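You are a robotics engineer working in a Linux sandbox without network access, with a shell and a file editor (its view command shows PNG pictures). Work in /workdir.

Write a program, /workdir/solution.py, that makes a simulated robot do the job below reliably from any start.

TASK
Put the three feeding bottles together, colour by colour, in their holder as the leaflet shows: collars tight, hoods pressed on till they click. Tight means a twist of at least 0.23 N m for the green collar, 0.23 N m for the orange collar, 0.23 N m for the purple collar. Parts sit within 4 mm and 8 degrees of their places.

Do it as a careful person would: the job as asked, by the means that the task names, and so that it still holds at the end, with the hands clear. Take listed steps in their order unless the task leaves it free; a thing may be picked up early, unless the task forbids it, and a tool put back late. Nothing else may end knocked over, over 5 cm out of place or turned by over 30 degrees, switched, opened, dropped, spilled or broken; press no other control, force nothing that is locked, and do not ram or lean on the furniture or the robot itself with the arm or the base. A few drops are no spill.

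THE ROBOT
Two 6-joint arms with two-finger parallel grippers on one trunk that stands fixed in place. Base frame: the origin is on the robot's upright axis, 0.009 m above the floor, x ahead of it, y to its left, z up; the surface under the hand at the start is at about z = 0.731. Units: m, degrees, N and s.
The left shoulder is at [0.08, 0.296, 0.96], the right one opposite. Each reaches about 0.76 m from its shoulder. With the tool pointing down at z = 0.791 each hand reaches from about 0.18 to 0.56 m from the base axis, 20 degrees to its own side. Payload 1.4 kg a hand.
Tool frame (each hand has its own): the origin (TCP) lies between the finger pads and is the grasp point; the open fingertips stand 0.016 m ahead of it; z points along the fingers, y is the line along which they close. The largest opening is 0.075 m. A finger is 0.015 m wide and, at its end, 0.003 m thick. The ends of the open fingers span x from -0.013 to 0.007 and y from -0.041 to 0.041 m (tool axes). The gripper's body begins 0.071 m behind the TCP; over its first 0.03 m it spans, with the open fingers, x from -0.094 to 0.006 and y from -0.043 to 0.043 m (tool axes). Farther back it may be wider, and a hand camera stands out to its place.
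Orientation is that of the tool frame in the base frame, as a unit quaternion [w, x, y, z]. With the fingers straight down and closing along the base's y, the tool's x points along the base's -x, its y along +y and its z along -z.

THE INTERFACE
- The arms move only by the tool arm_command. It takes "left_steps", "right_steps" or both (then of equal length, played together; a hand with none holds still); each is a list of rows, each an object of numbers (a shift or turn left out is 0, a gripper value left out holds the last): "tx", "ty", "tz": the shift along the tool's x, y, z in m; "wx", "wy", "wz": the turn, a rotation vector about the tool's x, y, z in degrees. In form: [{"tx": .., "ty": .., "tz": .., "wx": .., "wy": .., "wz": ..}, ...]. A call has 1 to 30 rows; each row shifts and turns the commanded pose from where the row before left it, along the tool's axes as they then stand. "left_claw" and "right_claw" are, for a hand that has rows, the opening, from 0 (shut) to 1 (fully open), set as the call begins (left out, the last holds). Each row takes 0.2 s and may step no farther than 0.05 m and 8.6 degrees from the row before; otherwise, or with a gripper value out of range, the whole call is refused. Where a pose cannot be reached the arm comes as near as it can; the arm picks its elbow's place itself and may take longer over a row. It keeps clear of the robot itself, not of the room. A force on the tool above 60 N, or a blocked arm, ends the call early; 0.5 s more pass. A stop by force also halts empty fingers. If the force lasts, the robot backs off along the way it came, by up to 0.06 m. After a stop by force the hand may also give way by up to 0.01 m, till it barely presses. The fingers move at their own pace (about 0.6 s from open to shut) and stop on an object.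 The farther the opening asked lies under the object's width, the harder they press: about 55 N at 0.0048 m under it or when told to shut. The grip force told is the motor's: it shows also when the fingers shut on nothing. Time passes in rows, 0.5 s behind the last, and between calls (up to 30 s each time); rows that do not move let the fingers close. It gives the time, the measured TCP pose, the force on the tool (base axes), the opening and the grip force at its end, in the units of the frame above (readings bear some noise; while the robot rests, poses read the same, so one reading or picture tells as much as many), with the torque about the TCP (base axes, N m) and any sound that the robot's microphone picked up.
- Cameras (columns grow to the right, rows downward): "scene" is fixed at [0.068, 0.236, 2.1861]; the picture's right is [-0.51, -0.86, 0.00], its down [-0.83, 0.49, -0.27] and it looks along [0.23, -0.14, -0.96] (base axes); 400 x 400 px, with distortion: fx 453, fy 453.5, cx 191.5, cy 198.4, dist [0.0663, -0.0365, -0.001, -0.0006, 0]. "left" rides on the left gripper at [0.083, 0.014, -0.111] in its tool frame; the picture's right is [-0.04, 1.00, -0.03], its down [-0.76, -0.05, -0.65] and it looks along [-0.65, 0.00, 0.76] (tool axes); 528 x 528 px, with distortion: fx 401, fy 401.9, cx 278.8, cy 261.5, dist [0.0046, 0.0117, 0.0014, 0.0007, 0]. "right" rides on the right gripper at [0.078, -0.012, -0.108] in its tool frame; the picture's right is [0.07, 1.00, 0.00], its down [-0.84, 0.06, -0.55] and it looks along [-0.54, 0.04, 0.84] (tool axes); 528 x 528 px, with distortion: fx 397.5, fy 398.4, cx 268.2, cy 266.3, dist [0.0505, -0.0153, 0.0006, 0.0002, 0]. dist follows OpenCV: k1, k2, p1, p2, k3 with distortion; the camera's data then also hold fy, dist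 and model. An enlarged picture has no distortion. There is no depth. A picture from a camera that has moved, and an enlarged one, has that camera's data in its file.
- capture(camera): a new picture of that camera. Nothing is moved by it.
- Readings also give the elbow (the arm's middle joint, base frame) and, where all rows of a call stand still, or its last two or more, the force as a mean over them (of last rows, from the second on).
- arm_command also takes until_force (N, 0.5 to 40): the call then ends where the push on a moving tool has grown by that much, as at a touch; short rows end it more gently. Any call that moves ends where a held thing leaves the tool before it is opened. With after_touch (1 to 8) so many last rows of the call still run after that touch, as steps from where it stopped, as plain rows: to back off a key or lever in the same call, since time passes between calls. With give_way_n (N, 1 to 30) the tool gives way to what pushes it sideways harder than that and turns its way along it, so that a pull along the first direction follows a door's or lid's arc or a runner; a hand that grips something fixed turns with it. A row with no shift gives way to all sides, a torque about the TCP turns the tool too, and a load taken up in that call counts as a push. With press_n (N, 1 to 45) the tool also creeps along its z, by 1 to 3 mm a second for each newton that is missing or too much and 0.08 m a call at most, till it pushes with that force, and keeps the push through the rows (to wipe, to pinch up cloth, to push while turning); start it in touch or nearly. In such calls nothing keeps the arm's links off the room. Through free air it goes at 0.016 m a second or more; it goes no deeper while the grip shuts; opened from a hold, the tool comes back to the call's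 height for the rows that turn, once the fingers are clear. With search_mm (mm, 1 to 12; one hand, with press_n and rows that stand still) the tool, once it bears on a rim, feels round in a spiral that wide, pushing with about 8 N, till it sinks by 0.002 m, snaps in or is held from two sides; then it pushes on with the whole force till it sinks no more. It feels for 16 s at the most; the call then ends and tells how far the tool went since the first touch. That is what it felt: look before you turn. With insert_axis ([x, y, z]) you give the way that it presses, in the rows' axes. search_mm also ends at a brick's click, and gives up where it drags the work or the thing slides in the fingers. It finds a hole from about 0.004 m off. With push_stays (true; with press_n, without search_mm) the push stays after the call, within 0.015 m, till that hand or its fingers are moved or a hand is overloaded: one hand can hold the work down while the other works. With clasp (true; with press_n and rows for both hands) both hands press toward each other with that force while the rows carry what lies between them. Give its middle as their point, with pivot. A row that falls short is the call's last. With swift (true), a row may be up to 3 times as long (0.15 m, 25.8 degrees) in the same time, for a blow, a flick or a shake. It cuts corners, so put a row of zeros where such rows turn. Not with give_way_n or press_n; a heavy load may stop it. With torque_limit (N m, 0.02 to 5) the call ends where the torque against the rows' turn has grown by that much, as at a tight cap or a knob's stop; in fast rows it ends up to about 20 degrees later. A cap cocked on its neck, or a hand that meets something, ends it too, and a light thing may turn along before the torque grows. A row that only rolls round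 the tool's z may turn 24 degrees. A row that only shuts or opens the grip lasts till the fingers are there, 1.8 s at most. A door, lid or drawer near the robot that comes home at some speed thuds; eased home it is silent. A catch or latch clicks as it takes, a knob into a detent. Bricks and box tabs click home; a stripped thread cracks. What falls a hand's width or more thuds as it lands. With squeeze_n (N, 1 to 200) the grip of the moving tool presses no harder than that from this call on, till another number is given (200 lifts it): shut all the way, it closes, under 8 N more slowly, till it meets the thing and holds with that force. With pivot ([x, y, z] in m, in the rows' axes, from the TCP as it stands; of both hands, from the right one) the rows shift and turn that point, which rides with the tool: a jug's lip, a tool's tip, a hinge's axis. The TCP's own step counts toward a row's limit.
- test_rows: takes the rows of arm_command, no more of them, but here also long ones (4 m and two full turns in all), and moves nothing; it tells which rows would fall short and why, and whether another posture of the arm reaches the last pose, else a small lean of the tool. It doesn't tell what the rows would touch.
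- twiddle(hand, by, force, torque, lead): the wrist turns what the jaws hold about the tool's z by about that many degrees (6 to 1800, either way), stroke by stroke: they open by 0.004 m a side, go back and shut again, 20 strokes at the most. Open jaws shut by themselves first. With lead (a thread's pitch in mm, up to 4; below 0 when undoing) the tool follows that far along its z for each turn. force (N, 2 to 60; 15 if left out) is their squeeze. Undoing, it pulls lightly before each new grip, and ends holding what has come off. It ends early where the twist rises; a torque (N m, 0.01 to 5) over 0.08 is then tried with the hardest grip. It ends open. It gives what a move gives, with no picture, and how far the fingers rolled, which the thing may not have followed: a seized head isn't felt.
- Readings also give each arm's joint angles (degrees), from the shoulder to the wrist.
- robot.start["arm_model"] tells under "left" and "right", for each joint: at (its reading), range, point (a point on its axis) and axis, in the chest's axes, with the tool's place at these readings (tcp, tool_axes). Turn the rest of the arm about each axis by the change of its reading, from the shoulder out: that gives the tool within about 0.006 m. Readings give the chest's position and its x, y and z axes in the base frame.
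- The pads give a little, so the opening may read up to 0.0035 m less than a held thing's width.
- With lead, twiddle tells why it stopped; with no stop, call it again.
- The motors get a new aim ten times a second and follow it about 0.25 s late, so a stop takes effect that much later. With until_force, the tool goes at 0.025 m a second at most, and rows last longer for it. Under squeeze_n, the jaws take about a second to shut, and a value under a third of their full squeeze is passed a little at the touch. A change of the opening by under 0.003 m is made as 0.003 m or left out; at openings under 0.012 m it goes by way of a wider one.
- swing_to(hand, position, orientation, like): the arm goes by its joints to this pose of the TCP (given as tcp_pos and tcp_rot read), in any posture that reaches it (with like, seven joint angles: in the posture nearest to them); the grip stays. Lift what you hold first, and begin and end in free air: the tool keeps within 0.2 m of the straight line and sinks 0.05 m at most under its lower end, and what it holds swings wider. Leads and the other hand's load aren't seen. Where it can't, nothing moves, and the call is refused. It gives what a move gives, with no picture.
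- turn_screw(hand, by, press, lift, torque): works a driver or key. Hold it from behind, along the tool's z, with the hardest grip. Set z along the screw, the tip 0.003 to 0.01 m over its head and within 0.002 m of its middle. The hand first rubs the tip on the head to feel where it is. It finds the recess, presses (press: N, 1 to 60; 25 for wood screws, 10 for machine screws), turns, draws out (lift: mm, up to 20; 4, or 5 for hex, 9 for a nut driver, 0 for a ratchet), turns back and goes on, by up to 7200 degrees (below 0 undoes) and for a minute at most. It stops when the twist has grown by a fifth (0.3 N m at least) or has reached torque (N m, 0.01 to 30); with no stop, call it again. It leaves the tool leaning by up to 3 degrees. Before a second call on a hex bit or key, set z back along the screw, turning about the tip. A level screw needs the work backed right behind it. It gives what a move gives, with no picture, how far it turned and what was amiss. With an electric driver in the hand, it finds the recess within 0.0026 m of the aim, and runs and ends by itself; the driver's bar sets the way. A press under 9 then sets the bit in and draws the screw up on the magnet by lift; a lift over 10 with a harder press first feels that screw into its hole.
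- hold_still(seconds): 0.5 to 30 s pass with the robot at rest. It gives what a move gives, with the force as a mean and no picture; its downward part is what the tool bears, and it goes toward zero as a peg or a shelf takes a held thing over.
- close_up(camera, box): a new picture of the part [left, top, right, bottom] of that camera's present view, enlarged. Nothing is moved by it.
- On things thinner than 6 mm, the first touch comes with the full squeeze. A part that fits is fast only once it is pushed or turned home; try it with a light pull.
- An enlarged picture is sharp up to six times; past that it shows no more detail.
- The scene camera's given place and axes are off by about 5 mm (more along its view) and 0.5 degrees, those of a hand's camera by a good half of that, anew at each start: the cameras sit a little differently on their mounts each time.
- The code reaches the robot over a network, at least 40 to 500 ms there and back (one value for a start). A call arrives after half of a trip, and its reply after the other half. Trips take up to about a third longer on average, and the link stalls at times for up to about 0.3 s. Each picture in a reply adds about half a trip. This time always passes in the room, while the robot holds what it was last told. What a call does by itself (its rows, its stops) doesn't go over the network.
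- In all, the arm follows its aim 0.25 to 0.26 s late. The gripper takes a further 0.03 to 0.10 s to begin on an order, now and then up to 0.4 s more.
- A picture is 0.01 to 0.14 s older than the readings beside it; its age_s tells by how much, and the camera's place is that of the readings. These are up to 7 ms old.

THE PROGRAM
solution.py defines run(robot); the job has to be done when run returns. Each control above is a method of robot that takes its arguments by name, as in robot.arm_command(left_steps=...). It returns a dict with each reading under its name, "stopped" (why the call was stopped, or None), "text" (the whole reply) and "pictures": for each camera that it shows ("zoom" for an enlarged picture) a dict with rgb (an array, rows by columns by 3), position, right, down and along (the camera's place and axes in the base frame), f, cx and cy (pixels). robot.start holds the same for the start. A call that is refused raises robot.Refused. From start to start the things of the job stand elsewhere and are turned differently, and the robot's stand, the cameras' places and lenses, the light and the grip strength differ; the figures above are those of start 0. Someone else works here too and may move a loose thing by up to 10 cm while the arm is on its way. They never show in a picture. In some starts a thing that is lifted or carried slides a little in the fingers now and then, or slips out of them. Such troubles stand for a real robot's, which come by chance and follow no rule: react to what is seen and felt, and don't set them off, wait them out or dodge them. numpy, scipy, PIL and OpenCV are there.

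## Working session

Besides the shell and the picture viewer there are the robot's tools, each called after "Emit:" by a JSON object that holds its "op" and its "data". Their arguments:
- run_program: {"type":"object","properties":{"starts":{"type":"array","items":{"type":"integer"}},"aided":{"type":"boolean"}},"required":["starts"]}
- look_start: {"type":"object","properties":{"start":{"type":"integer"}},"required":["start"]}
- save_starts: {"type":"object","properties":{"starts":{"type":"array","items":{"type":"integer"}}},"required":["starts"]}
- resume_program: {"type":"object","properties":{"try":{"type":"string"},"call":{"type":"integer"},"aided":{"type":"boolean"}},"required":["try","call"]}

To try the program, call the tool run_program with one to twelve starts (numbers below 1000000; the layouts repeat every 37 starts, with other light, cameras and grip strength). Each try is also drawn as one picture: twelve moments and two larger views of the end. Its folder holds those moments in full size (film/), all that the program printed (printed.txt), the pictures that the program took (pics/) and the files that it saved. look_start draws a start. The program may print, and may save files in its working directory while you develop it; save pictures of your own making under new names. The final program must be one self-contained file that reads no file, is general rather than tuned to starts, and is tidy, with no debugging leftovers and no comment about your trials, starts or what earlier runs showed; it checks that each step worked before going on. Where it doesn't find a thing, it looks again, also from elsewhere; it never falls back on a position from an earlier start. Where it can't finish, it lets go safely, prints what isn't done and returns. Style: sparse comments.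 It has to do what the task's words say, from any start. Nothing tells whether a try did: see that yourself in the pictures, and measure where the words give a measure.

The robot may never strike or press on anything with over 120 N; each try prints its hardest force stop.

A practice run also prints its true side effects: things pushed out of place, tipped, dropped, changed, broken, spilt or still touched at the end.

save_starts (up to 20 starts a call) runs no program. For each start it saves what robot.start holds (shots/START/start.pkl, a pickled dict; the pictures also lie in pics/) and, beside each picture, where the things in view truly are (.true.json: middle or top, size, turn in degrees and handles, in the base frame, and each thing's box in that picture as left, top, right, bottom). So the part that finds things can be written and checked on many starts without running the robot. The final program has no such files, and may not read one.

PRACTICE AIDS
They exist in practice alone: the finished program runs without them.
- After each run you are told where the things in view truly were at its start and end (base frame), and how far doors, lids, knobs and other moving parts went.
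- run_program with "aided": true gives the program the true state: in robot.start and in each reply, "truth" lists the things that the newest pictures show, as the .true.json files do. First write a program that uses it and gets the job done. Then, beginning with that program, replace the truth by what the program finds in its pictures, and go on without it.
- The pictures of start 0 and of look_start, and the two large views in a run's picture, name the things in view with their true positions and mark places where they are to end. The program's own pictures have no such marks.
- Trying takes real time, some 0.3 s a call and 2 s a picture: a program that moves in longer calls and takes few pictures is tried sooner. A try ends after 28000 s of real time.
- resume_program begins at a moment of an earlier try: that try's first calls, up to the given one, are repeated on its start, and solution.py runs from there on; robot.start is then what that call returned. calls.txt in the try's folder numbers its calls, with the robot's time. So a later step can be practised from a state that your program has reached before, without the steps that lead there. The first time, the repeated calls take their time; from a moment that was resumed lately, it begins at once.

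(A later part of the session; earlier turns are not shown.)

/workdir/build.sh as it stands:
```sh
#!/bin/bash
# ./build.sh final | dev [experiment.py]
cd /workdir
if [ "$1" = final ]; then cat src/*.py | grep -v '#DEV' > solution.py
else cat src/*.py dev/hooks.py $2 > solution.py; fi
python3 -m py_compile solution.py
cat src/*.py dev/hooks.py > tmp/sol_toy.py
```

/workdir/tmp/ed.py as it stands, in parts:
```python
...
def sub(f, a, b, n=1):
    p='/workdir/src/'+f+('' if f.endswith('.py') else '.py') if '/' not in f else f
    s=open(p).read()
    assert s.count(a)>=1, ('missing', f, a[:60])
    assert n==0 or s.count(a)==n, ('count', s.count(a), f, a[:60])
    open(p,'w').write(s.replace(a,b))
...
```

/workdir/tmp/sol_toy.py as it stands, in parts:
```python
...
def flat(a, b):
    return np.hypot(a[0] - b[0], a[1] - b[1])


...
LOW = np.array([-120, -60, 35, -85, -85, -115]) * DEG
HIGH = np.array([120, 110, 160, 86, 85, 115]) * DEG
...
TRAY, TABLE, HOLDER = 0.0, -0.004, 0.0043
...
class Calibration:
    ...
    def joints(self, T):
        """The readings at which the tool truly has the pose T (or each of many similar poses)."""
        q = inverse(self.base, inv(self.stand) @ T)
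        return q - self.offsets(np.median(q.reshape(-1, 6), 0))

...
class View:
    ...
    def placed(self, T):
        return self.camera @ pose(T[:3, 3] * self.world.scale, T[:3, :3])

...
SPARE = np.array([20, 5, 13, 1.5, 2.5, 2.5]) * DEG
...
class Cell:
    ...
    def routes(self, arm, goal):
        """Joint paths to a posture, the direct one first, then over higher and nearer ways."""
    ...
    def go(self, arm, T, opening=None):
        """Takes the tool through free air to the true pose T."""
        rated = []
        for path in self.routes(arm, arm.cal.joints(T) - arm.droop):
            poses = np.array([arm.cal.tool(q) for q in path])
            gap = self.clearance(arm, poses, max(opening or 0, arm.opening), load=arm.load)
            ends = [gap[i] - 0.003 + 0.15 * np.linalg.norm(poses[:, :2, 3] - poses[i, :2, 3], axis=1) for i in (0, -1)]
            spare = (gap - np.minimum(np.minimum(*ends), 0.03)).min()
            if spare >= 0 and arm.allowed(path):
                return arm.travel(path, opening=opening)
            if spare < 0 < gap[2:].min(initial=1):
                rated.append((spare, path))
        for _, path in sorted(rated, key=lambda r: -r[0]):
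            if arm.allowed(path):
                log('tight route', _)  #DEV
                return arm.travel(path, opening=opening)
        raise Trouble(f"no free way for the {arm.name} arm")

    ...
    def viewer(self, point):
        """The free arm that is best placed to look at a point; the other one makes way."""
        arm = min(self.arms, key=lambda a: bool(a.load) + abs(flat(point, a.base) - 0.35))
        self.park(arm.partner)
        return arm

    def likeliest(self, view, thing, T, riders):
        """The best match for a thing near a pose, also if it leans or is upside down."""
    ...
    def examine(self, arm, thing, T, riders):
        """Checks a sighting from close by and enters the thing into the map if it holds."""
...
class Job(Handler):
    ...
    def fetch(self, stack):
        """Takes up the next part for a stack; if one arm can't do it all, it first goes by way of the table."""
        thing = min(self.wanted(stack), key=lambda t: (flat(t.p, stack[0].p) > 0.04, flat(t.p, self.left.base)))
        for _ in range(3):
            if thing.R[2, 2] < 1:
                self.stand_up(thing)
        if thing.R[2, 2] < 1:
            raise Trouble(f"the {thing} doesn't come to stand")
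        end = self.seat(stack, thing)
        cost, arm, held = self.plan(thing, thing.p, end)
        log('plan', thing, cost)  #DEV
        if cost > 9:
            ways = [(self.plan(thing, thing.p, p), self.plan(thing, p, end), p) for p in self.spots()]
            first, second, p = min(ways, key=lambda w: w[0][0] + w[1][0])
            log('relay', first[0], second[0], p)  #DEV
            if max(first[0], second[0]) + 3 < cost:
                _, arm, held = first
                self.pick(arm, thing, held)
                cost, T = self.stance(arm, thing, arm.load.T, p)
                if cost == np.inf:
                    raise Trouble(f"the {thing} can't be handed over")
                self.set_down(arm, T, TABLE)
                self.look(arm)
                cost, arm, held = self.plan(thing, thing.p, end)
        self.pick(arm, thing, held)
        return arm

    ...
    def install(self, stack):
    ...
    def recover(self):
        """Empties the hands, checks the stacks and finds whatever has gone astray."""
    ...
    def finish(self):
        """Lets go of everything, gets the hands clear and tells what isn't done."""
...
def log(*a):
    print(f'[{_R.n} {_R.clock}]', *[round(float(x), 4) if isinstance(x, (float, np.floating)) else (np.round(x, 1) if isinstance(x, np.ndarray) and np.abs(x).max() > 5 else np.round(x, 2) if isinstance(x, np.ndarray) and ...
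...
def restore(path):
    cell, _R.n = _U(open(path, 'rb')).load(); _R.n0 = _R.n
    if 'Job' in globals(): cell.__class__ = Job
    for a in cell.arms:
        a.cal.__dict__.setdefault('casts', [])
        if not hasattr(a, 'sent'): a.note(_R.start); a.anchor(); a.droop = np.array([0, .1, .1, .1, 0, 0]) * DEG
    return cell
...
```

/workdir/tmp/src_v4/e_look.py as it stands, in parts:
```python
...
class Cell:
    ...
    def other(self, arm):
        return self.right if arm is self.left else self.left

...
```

View /workdir/tmp/a.png

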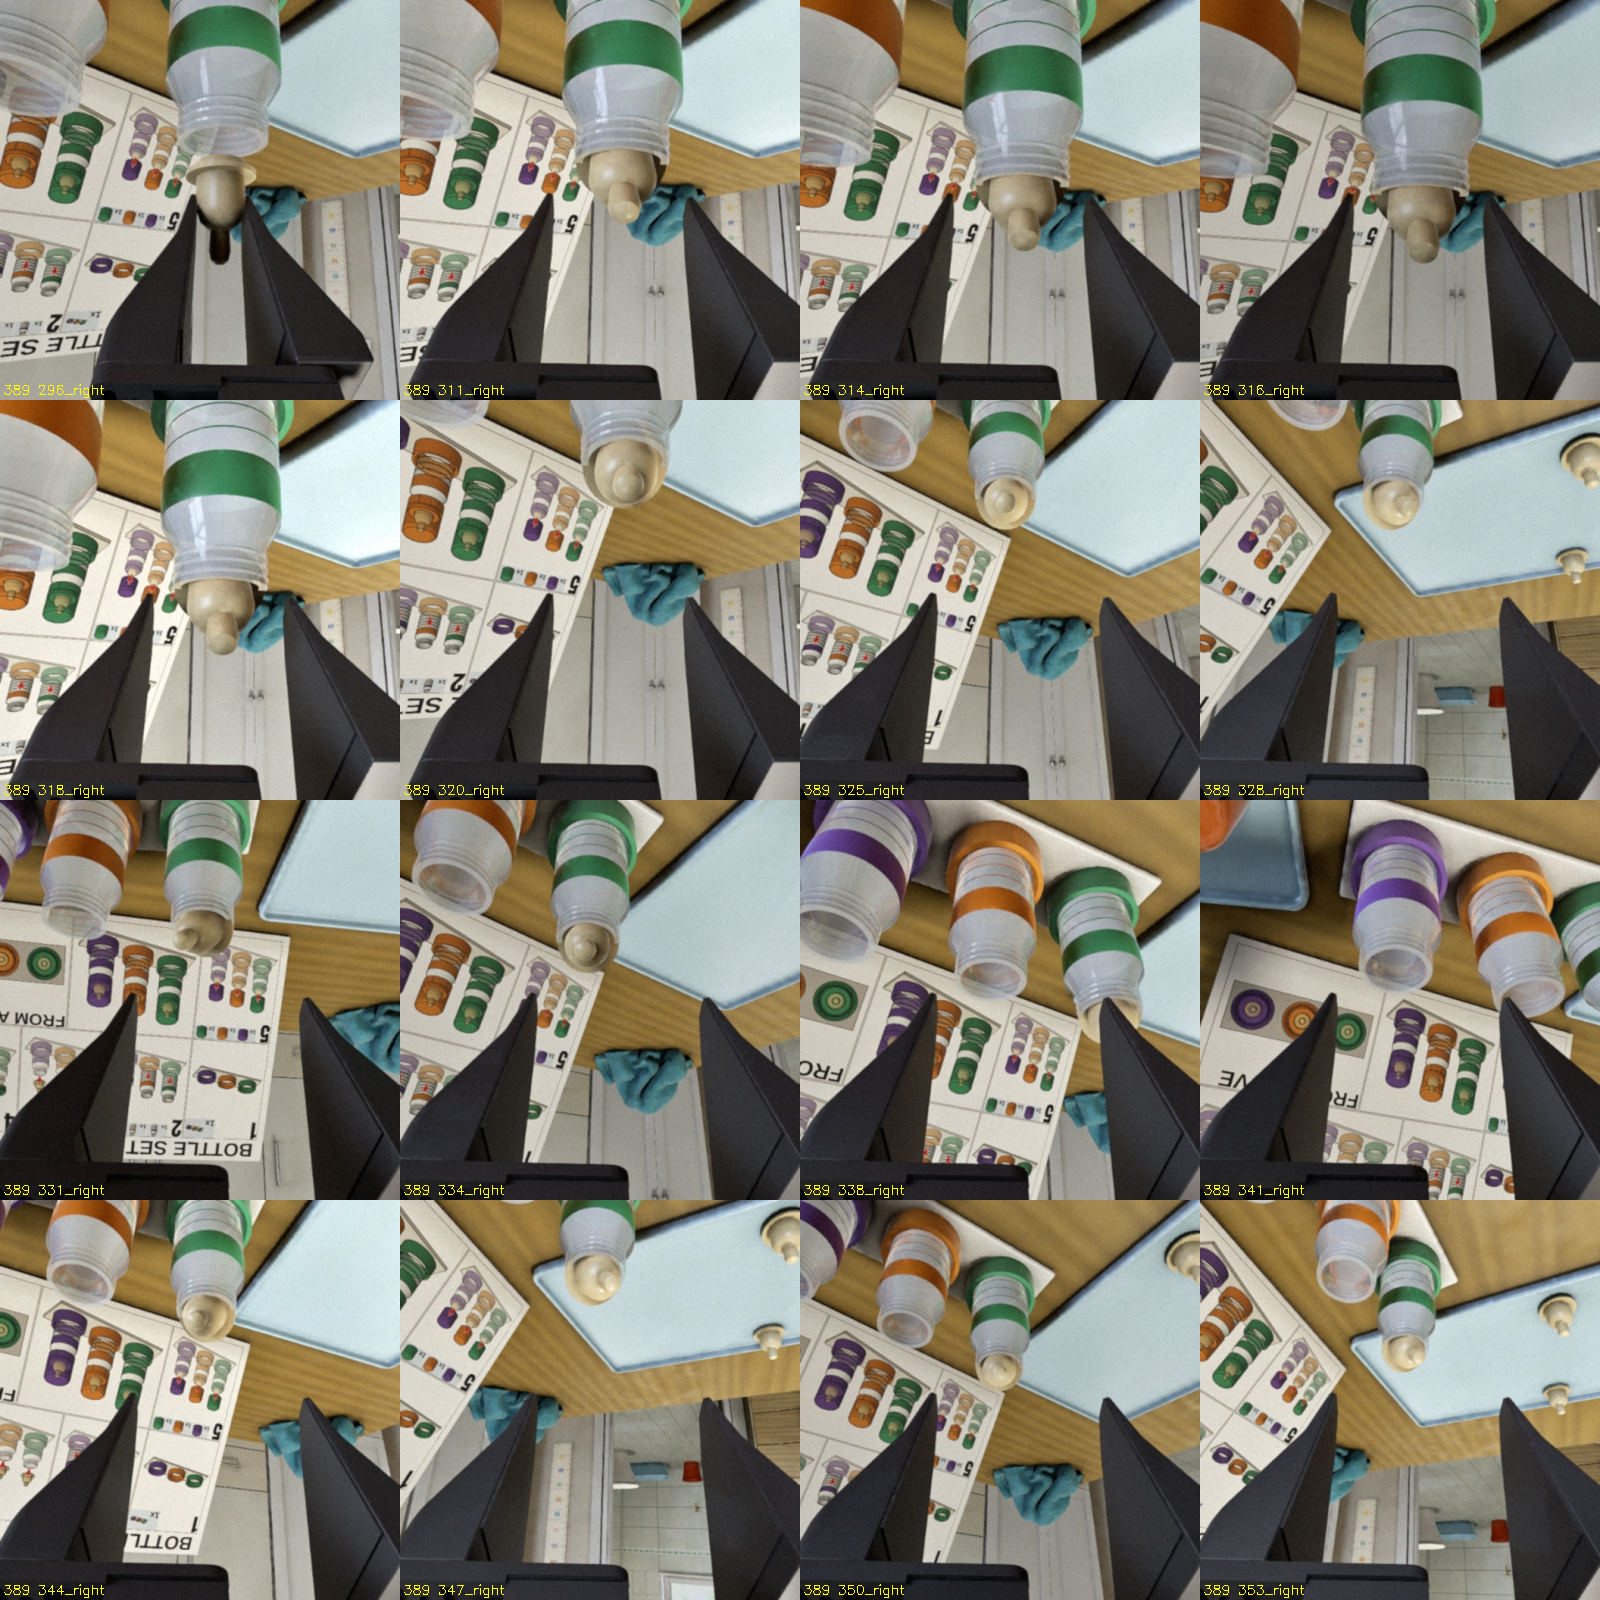

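```bash
cd /workdir && cat > tmp/nipstat.py <<'E'
import glob,re
rows=[]
for f in sorted(glob.glob('runs/04[469]_*/log.txt')+glob.glob('runs/05[013]_*/log.txt')):
    L=open(f).read().split('\n'); cur=None
    for l in L:
        if '] plan nipple' in l:
            cur=dict(run=f.split('/')[1],cost=float(l.split()[-1]),hov=[],held=[],soft=[],rel=[],st=None,tr='',ns=0,mis=None); rows.append(cur)
        elif '] plan ' in l: cur=None
        elif cur is not None:
            if 'hover' in l and 'nipple' in l:
                q=re.findall(r'\[([^\]]*)\]',l)[-1].split(); cur['hov'].append(l.split()[3][0]+str(round(float(q[2]))))
            if 'held nipple' in l: cur['held'].append(round(float(l.split()[4]),2))
            if 'held soft' in l: cur['soft'].append(round(float(l.split()[4]),1))
            if 'release nipple' in l: cur['rel'].append(round(float(l.split()[4]),2))
            if '] stoop' in l: cur['st']=[round(float(x),1) for x in re.findall(r'\[([^\]]*)\]',l)[1].split()]
            if 'TROUBLE' in l and not cur['tr']: cur['tr']=l.split('TROUBLE')[1][:40]
print(len(rows))
for r in sorted(rows,key=lambda r:-r['cost']):
    if r['cost']>4 or r['tr'] or (r['st'] and r['st'][2]>1.5): print(r['run'],round(r['cost'],1),r['hov'],r['held'],r['soft'],r['st'],r['rel'][:2],r['tr'])
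E
python3 tmp/nipstat.py; grep -n "def examine" -A48 src/e_look.py; ls dev/e*.py; cat dev/e4.py | head -40
```

```text
154
049_start130 inf ['l82', 'r123'] [] [] [-0.3, 0.1, 0.3] []  the nipple isn't where it was
049_start240 inf ['l95', 'r126', 'r68'] [0.6] [-0.2] [-0.6, -0.4, -0.8] [0.85] 
049_start247 inf ['l90', 'r111', 'r71'] [0.81] [-0.1] [-1.0, -0.3, -1.0] [0.81] 
049_start253 inf ['l61', 'r94'] [] [] [-0.9, 1.5, -0.7] []  the nipple isn't where it was
051_start315 inf ['l52', 'r129', 'r68'] [0.41] [-0.3] [0.0, -0.4, 0.5] [0.4, 0.44]  the nipple doesn't seem to sit right
051_start315 inf ['l82', 'r121', 'r64'] [0.56] [-0.9] [-0.7, 0.8, -2.0] [0.83] 
049_start130 9.0 ['r45', 'r78'] [0.67] [0.1] [-0.7, 0.3, 1.9] [0.67] 
053_start389 8.4 ['r46', 'r77'] [0.48] [1.1] [0.9, 0.7, 2.0] [0.25, 0.22]  the nipple doesn't seem to sit right
051_start315 7.8 ['r46', 'r78'] [0.55] [-0.3] [0.1, -0.3, -0.4] [0.18, 0.26]  the nipple doesn't seem to sit right
044_start1 5.8 ['r52', 'r131'] [0.51] [0.4] [0.3, -0.1, -0.3] [0.93] 
051_start315 5.7 ['r59', 'r102'] [0.52] [-0.5] [-0.5, 0.4, 0.9] [0.75] 
046_start1 5.7 ['l134', 'l61'] [0.64] [-0.2] [-0.2, 0.0, -0.7] [0.77] 
044_start1 5.7 ['l134'] [] [] None []  the nipple isn't where it was
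051_start297 5.6 ['l133', 'l63'] [0.54] [-0.0] [-1.0, -1.0, 1.9] [0.76] 
049_start247 5.0 ['l127', 'l57'] [0.56] [-0.4] [-0.6, 0.6, 0.6] [0.75] 
051_start302 4.8 ['l127', 'l59'] [0.55] [0.0] [0.1, -0.5, -1.5] [0.82] 
051_start302 4.4 ['r57', 'r95'] [0.63] [-0.5] [-0.5, 0.8, -0.3] [0.88] 
046_start6 4.4 ['r58', 'r94'] [0.6] [-0.4] [-0.8, -0.2, -1.0] [0.76] 
049_start240 4.4 ['r51', 'r95'] [0.42] [-0.5] [-0.6, -0.1, 0.5] [0.79] 
044_start35 4.3 ['l115', 'l58'] [0.59, 0.57] [-0.3, -0.1] [-0.5, 0.4, -0.6] [0.81] 
049_start257 4.2 ['l97', 'l58'] [0.65] [-0.6] [-0.6, 1.1, -1.4] [0.73] 
044_start15 4.0 ['l145', 'l65'] [0.61] [0.5] [0.1, 0.6, 0.7] [0.9] 
049_start126 4.0 ['l145', 'l66'] [0.51, 0.57] [-0.1, 0.0] [0.0, 0.7, 0.9] [0.82] 
051_start311 4.0 ['l145', 'l66'] [0.52, 0.55] [-0.3, -0.2] [-0.7, 0.2, -0.6] [0.7] 
051_start315 4.0 ['r129', 'r67'] [0.55] [-0.4] [2.6, 1.0, 1.5] [0.76] 
046_start21 4.0 ['l136', 'l64'] [0.71] [-0.7] [-0.9, 0.4, -0.1] [0.81] 
051_start302 3.9 ['l141'] [] [] None []  the nipple isn't where it was
049_start247 3.1 ['r63'] [] [] None []  the nipple wasn't gripped right
049_start257 3.1 ['l112'] [] [] None []  the nipple isn't where it was
051_start311 2.3 ['l134', 'l66'] [0.65] [0.5] [-0.1, 0.2, 1.7] [0.77] 
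051_start315 2.2 ['r62', 'r77'] [] [] [-0.6, 0.5, -1.5] []  the nipple slipped out of the right han
049_start181 2.1 ['l148'] [] [] None []  the nipple isn't where it was
046_start2 1.9 ['l112', 'l60'] [0.42] [-0.4] [0.2, -0.9, 1.8] [0.72] 
046_start2 1.8 ['l119'] [] [] None []  the nipple isn't where it was
049_start130 1.6 ['r117'] [] [] None []  the nipple isn't where it was
049_start123 0.9 ['l147', 'l85'] [0.37, 0.47, 0.39] [-0.3, 0.2, 0.1] [0.5, 0.0, 1.3] [0.28, 0.24]  the nipple doesn't seem to sit right
051_start300 0.6 ['l143', 'l70'] [0.48] [-0.1] [-0.0, 0.7, 1.9] [0.85] 
044_start28 0.4 ['l133', 'l91', 'l69', 'l62', 'r51', 'r46'] [0.37] [0.1] [-1.2, 0.0, -0.8] [0.7]  the left arm was stopped (stopped in ro
283:    def examine(self, arm, thing, T, riders):
284-        """Checks a sighting from close by and enters the thing into the map if it holds."""
285-        world, shape, sights = self.world, thing.shape, []
286-        for turn, tilt in ((-40, 10), (40, 10), (0, 35), (0, -5)):
287-            if len(sights) == 2 or not self.visit(arm, apply(T, shape.middle), 0.24, turn, tilt):
288-                continue
289-            view = self.look(arm)
290-            match = self.likeliest(view, thing, T, riders)
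291-            log('examine', thing, match.quality, match.shown, view.placed(match.T)[:3, 3], view.placed(match.T)[:3, 2])  #DEV
292-            if match.quality > 0.55 and match.shown > 0.25:
293-                sights.append((view, match))
294-                T = view.placed(match.T)
295-            elif match.shown > 0.6 and match.quality < 0.4 and not sights:
296-                break
297-        if len(sights) < 2:
298-            return False
299-        twin = all(m.quality < 0.65 and v.explains(thing, m, 0.7) for v, m in sights)
300-        axis = unit(sum(v.placed(m.T)[:3, 2] * m.shown for v, m in sights))
301-        world.put(thing, pose(T[:3, 3], np.eye(3) if axis[2] > np.cos(5 * DEG) else rot(swing(UP, axis))), None, 0.02)
302-        for view, match in sights:
303-            own = view.placed(match.T)[:3, :3]
304-            match.X = match.X @ (thing.R.T @ rot(swing(own[:, 2], thing.R[:, 2])) @ own).T
305-            view.matches[thing] = match
306-        world.adjust(3, 5)
307-        log('examined', thing, thing.p, thing.R[:, 2], [m.miss for _, m in sights], (thing.p[2] - world.height(TRAY)) * 1000); brief(thing.kind[-6:])  #DEV
308-        twin |= any(np.linalg.norm(t.middle - thing.middle) < 0.02 for t in world.things
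309-                    if t is not thing and (t.colour == thing.colour or t.kind in ("hood", "bottle", CLOSED)))
310-        aloft = thing.middle[2] - shape.depth(thing.R) - world.height(TRAY)
311-        propped = any(flat(t.middle, thing.middle) < 0.065 for t in world.things if t is not thing)
312-        if twin or max(m.miss for _, m in sights) > 2 or not -0.015 < aloft < (0.16 if propped else 0.015):
313-            world.forget(thing)
314-            return False
315-        level = min((TRAY, TABLE, HOLDER), key=lambda z: abs(world.height(z) - thing.p[2]))
316-        if thing.R[2, 2] == 1 and abs(world.height(level) - thing.p[2]) < 0.003:
317-            thing.level = level
318-        return True
319-
320-    def hunt(self, thing, riders=()):
321-        """Searches for a thing that has been moved or has fallen, outward from where it last was."""
322-        world, last = self.world, np.r_[thing.middle[:2], self.world.height(TRAY) + 0.03]
323-        if thing.level == HOLDER and self.examine(self.viewer(last), thing, thing.T, riders):
324-            return
325-        fallen = [rot(UP * a * DEG) @ rot([0, thing.lying * DEG, 0]) for a in range(0, 360, 30)] + [rot([0, np.pi, 0])]
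326-        level, postures = (HOLDER, [[np.eye(3)]]) if thing.kind == "ring" else (TRAY, [[np.eye(3)], fallen])
327-        views = []
328-        for i in range(16):
329-            point = self.unseen(views, last, 0.03 + 0.01 * i) if i else last
330-            arm = self.viewer(point)
331-            if not self.visit(arm, point, 0.36, (0, 50, -50)[i % 3], -10 * (i % 4 > 0)):
dev/e1.py
dev/e2.py
dev/e3.py
dev/e4.py
dev/edge_stats.py
dev/err0.py
dev/err1.py
dev/err2.py
dev/err3.py
def run(robot):
    h='left';K=Kin(robot.start,h);r=robot.start;C=rd(r,h);log=[];sc=r['pictures']['scene']
    def mv(B,**k):
        nonlocal C,r
        r=robot.arm_command(left_steps=rows(C,B,deg=8)+[{}]*3,**k);C=B
    def snap(tag):
        c=proj(sc,C[:3,3]-C[:3,2]*.085-C[:3,0]*.0)[0];w=95
        z=robot.close_up(camera='scene',box=[max(0,c[0]-w),max(0,c[1]-w),min(400,c[0]+w),c[1]+w]);log.append((tag,r,z['pictures']['zoom']))
    p=[.36,.2,.93]
    for az,cl in [(32,1),(-58,1),(-58,0)]:
        mv(pose(ori(az,0),p),left_claw=cl);snap((az,cl))
    log.append(('own0',r,robot.capture(camera='left')['pictures']['left']))
    mv(pose(ori(0,0),p),left_claw=.5)
    log.append(('own5',r,robot.capture(camera='left')['pictures']['left']))
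    print(r['text'])
    rng=np.random.default_rng(0);qc,e=K.ik(C,rq(r,h));D=[]
    for i in range(24):
        q=qc+np.radians(rng.uniform(-2.5,2.5,6));mv(K.fk(q));D.append((q,r))
    r=robot.swing_to(hand='left',position=[.3,.3,.98],orientation=[0,0,1,0]);print(r['text'])
    pickle.dump((robot.start,log,D),open('log.pkl','wb'))
```

```bash
cd /workdir && grep -l "restore(" tmp/*.py dev/*.py | grep -v -E "sol_toy|hooks" | xargs ls -t | head -3 | while read f; do echo "== $f"; tail -20 $f | cut -c1-200; done; cat tmp/ed.py; grep -n "class View" -A45 src/c_world.py; grep -n "def put\b\|def put(" -A32 src/c_world.py
```

```text
== tmp/x181.py
def experiment(robot):
    job = restore('/workdir/runs/049_start181/ck_670_trouble.pkl')
    job.recover()
    job.troubles = 0
    job.stacks[2][3].rise = 0.0935 * job.world.scale
    job.screw_down(job.stacks[2])
    job.tighten(job.stacks[2])
    job.finish()
== tmp/w1.py
import sys; sys.path.insert(0,'/workdir/dev')
from off import *
np.set_printoptions(precision=1,suppress=True,linewidth=200)
job=S.restore('/workdir/runs/049_start181/ck_670_trouble.pkl'); ring,bottle,nipple,collar=job.stacks[2]; w=job.world
p=ring.p+S.UP*.087*w.scale
arm,held,first,last=job.wrench_plan(collar,p); print(first,last,'tilt',np.degrees(np.arccos(-held[2,2])),w.scale)
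turns=np.arange(-40,71,10); T=job.stances(arm,held,p,turns)
for a,t in zip(turns,T):
    b=job.balls(arm,t,job.gape(collar)); g=S.gaps(w,b,job.stacks[2]); i=g.argmin()
    print(a,'gap %.1f'%(g[i]*1000),S.hand_balls(job.gape(collar))[i]*1000,'q',arm.cal.joints(t)/S.DEG,'nb',S.apply(S.inv(t),job.stacks[1][0].p+S.UP*.1024*w.scale)*1000)
st,n0,calls=pickle.load(open('/workdir/runs/049_start181/calls.pkl','rb'))
for i in list(range(656,668))+list(range(696,704)):
    n,k,r=calls[i]; arm.note(r); t=arm.tool
    print(i+1,len(k.get('right_steps',[])),(S.apply(t,S.PAD)-p)*1000,'q',arm.read/S.DEG,'F',arm.force,'open %.1f'%(arm.opening*1000))
== dev/off.py
import sys,os,types,numpy as np,glob,pickle,time
os.chdir('/workdir/tmp')
S=types.ModuleType('solution'); sys.modules['solution']=S
exec(compile(open('/workdir/tmp/sol_toy.py').read(),'sol_toy.py','exec'),S.__dict__)
class R: n=0;clock=0;n0=0;truth=None
S._R=R()
def load(run,tag):
    job=S.restore(sorted(glob.glob(f'/workdir/runs/{run}/ck_*_{tag}.pkl'))[0])
    if not hasattr(job,'tray_places'):
        j0=S.restore(glob.glob(f'/workdir/runs/{run}/ck_*_survey.pkl')[0]); rows={k:np.mean([t.p for t in j0.parts[k]],0) for k in S.KINDS}
        job.tray_places=[(rows["bottle"] + rows["nipple"]) / 2, (rows["collar"] + rows["hood"]) / 2, *rows.values()]
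    return job
import sys
def sub(f, a, b, n=1):
    p='/workdir/src/'+f+('' if f.endswith('.py') else '.py') if '/' not in f else f
    s=open(p).read()
    assert s.count(a)>=1, ('missing', f, a[:60])
    assert n==0 or s.count(a)==n, ('count', s.count(a), f, a[:60])
    open(p,'w').write(s.replace(a,b))
def between(f, a, b, new):
    p='/workdir/src/'+f+('' if f.endswith('.py') else '.py') if '/' not in f else f
    s=open(p).read()
    assert s.count(a)==1, ('start', s.count(a), a)
    i=s.index(a); j=s.index(b,i+1) if b else len(s)
    open(p,'w').write(s[:i]+new+s[j:])
107:class View:
108-    """A picture with the posture that it was taken in and the landmarks matched in it."""
109-
110-    def __init__(self, world, cal, pic, opening, load):
111-        self.world, self.cal, self.load = world, cal, load
112-        self.read = inverse(cal.base, camera_pose(pic) @ inv(cal.given_mount))
113-        cal.casts.append(colour_cast(pic["rgb"]))
114-        self.picture = Picture(pic, cal.mount, opening, np.median(cal.casts[:12], 0))
115-        self.play = Unknown(np.zeros(6), PLAY)
116-        self.matches, self.missed = {}, {}
117-
118-    @property
119-    def tool(self):
120-        return self.cal.tool(self.read + self.play.x)
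121-
122-    @property
123-    def camera(self):
124-        return self.tool @ self.cal.mount
125-
126-    def seen(self, T):
127-        T = inv(self.camera) @ T
128-        return pose(T[:3, 3] / self.world.scale, T[:3, :3])
129-
130-    def placed(self, T):
131-        return self.camera @ pose(T[:3, 3] * self.world.scale, T[:3, :3])
132-
133-    def on_level(self, x, z):
134-        """Where the line of sight through x meets the height z."""
135-        C = self.camera
136-        d = C[:3, :3] @ unit(x)
137-        return C[:3, 3] + d * (z - C[2, 3]) / min(d[2], -0.05)
138-
139-    def standing(self, shape, x, level, R=np.eye(3)):
140-        """The pose of a shape that rests on a level, if its middle is seen toward x."""
141-        s = self.world.scale
142-        return pose(self.on_level(x, self.world.height(level) + shape.depth(R) * s) - R @ shape.middle * s, R)
143-
144-    def others(self, but=None):
145-        held = [(self.load.thing.shape, self.tool @ self.load.T)] if self.load and self.load.thing is not but else []
146-        standing = [(t.shape, t.T) for t in self.world.things if t is not but]
147-        return [(shape, self.seen(T)) for shape, T in standing + held]
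148-
149-    def past_beam(self, points):
150-        """Whether the lines of sight pass the beam under the robot's shoulders."""
151-        return box_gap(np.linspace(self.camera[:3, 3], points, 30), *BEAM).min(0) > 0.012
152-
195:    def put(self, thing, T, level=None, spread=0.002):
196-        self.remove(thing)
197-        thing.place, thing.rise, thing.level = Unknown(T[:3, 3], [spread] * 3), 0.0, level
198-        thing.R = T[:3, :3] if level is None else np.eye(3)
199-        self.things.append(thing)
200-
201-    def mount(self, thing, ring, rise):
202-        self.put(thing, ring.T, HOLDER)
203-        thing.place, thing.rise = ring.place, rise
204-
205-    def loosen(self, things):
206-        """Frees things that may have shifted a little from the views so far."""
207-        for place in dict.fromkeys(t.place for t in things):
208-            fresh = Unknown(place.x, [0.003] * 3)
209-            for thing in [t for t in self.things if t.place is place]:
210-                self.remove(thing)
211-                thing.place = fresh
212-                self.things.append(thing)
213-
214-    def adjust(self, rounds=2, tolerance=1.0):
215-        """Bundle adjustment of the landmarks, the scale and both arms over all views."""
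216-        levels = {t.place: t.level for v in self.views for t in v.matches}
217-        unknowns = [self.common, *dict.fromkeys(v.cal.error for v in self.views), *levels,
218-                    *(v.play for v in self.views)]
219-        ends = np.cumsum([len(u.x) for u in unknowns])
220-        index = {u: np.arange(e - len(u.x), e) for u, e in zip(unknowns, ends)}
221-        for _ in range(rounds):
222-            H = np.diag(np.concatenate([u.spread ** -2 for u in unknowns]))
223-            g = np.concatenate([(u.x - u.prior) / u.spread ** 2 for u in unknowns])
224-            for place, level in levels.items():
225-                if level is None:
226-                    continue
227-                i = np.r_[index[place][2], 0, 1]
```

```bash
cd /workdir/tmp && cat > e_new.py <<'E'
from ed import *
sub('e_look', "for path in self.routes(arm, arm.cal.joints(T) - arm.droop):", "for path in self.routes(arm, np.clip(arm.cal.joints(T) - arm.droop, LOW - SPARE, HIGH + SPARE)):")
sub('e_look', "for turn, tilt in ((-40, 10), (40, 10), (0, 35), (0, -5)):\n            if len(sights) == 2", "for turn, tilt in np.roll([(-40, 10), (40, 10), (0, 35), (0, -5)], -max(self.troubles - 1, 0), 0):\n            if len(sights) == 2")
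sub('e_look', """            return False
        twin = all(""", """            return False
        (view, weaker), (other, better) = sorted(sights, key=lambda s: s[1].quality)
        again = self.likeliest(view, thing, other.placed(better.T), riders)
        if again.quality > weaker.quality:
            sights = [(view, again), (other, better)]
        twin = all(""")
sub('e_look', "        if thing.level == HOLDER and self.examine(self.viewer(last), thing, thing.T, riders):", "        perched = any(flat(last, stack[0].p) < 0.03 for stack in self.stacks)\n        if perched and self.examine(self.viewer(last), thing, thing.T, riders):")
sub('f_job', "        if cost > 9:\n", "        if cost > (7 if thing.kind == \"nipple\" else 9):\n")
E
python3 e_new.py && cat > x389.py <<'E'
def experiment(robot):
    job = restore('/workdir/runs/053_start389/ck_272_trouble.pkl')
    job.troubles = 1
    for i in range(4):
        try:
            job.recover()
            while min(map(stage, job.stacks)) < 2:
                job.install(min(job.stacks, key=stage))
            break
        except Trouble as t:
            print(t); log('TROUBLE', t); job.troubles += 1
    job.finish()
E
cd .. && ./build.sh dev tmp/x389.py && sed -n 270,273p runs/053_start389/calls.txt
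```

```text
270 705.4 s capture
271 709.9 s arm_command
272 710.5 s capture
273 712.8 s arm_command
```

Emit:
{"op": "resume_program", "data": {"try": "053_start389", "call": 272, "aided": true}}

```text
start 389: the program ran to its end; ended at 1912 s after 468 calls; force stops 0; side effects: none; picture: runs/054_start389/film.png
truly, at the start (base frame, m): bottle holder middle [0.594, -0.107, 0.746], turned -93.0 degrees; green feeding bottle middle [0.687, 0.084, 0.788], turned -99.0 degrees; silicone nipple middle [0.515, 0.295, 0.757], turned 101.0 degrees; orange feeding bottle middle [0.686, 0.235, 0.788], turned -4.0 degrees; silicone nipple middle [0.5, 0.209, 0.757], turned -18.0 degrees; purple feeding bottle middle [0.594, 0.172, 0.788], turned 142.0 degrees; silicone nipple middle [0.478, 0.112, 0.757], turned -18.0 degrees; green collar middle [0.402, -0.35, 0.745], turned -29.0 degrees; green hood middle [0.532, -0.39, 0.759], turned 109.0 degrees; orange collar middle [0.423, -0.42, 0.745], turned -137.0 degrees; orange hood middle [0.562, -0.323, 0.759], turned -32.0 degrees; purple collar middle [0.442, -0.483, 0.745], turned 90.0 degrees; purple hood middle [0.556, -0.48, 0.759], turned -179.0 degrees; collar tray middle [0.496, -0.407, 0.737], turned -83.0 degrees
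truly, at the end (base frame, m): bottle holder middle [0.594, -0.107, 0.746], turned -93.0 degrees; green feeding bottle middle [0.598, -0.023, 0.792], turned -116.0 degrees; silicone nipple middle [0.599, -0.023, 0.864], turned 98.0 degrees; orange feeding bottle middle [0.595, -0.107, 0.792], turned -51.0 degrees; silicone nipple middle [0.59, -0.19, 0.864], turned -61.0 degrees; purple feeding bottle middle [0.59, -0.19, 0.792], turned 94.0 degrees; silicone nipple middle [0.595, -0.107, 0.864], turned -14.0 degrees; green collar middle [0.402, -0.35, 0.745], turned -29.0 degrees; green hood middle [0.532, -0.39, 0.759], turned 109.0 degrees; orange collar middle [0.423, -0.42, 0.745], turned -137.0 degrees; orange hood middle [0.562, -0.323, 0.759], turned -32.0 degrees; purple collar middle [0.442, -0.483, 0.745], turned 90.0 degrees; purple hood middle [0.556, -0.48, 0.759], turned -179.0 degrees; collar tray middle [0.496, -0.407, 0.737], turned -83.0 degrees
the nipple doesn't seem to sit right
the nipple doesn't seem to sit right
the nipple isn't where it was
green: not done, its collar isn't on
orange: not done, its collar isn't on
purple: not done, its collar isn't on
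```

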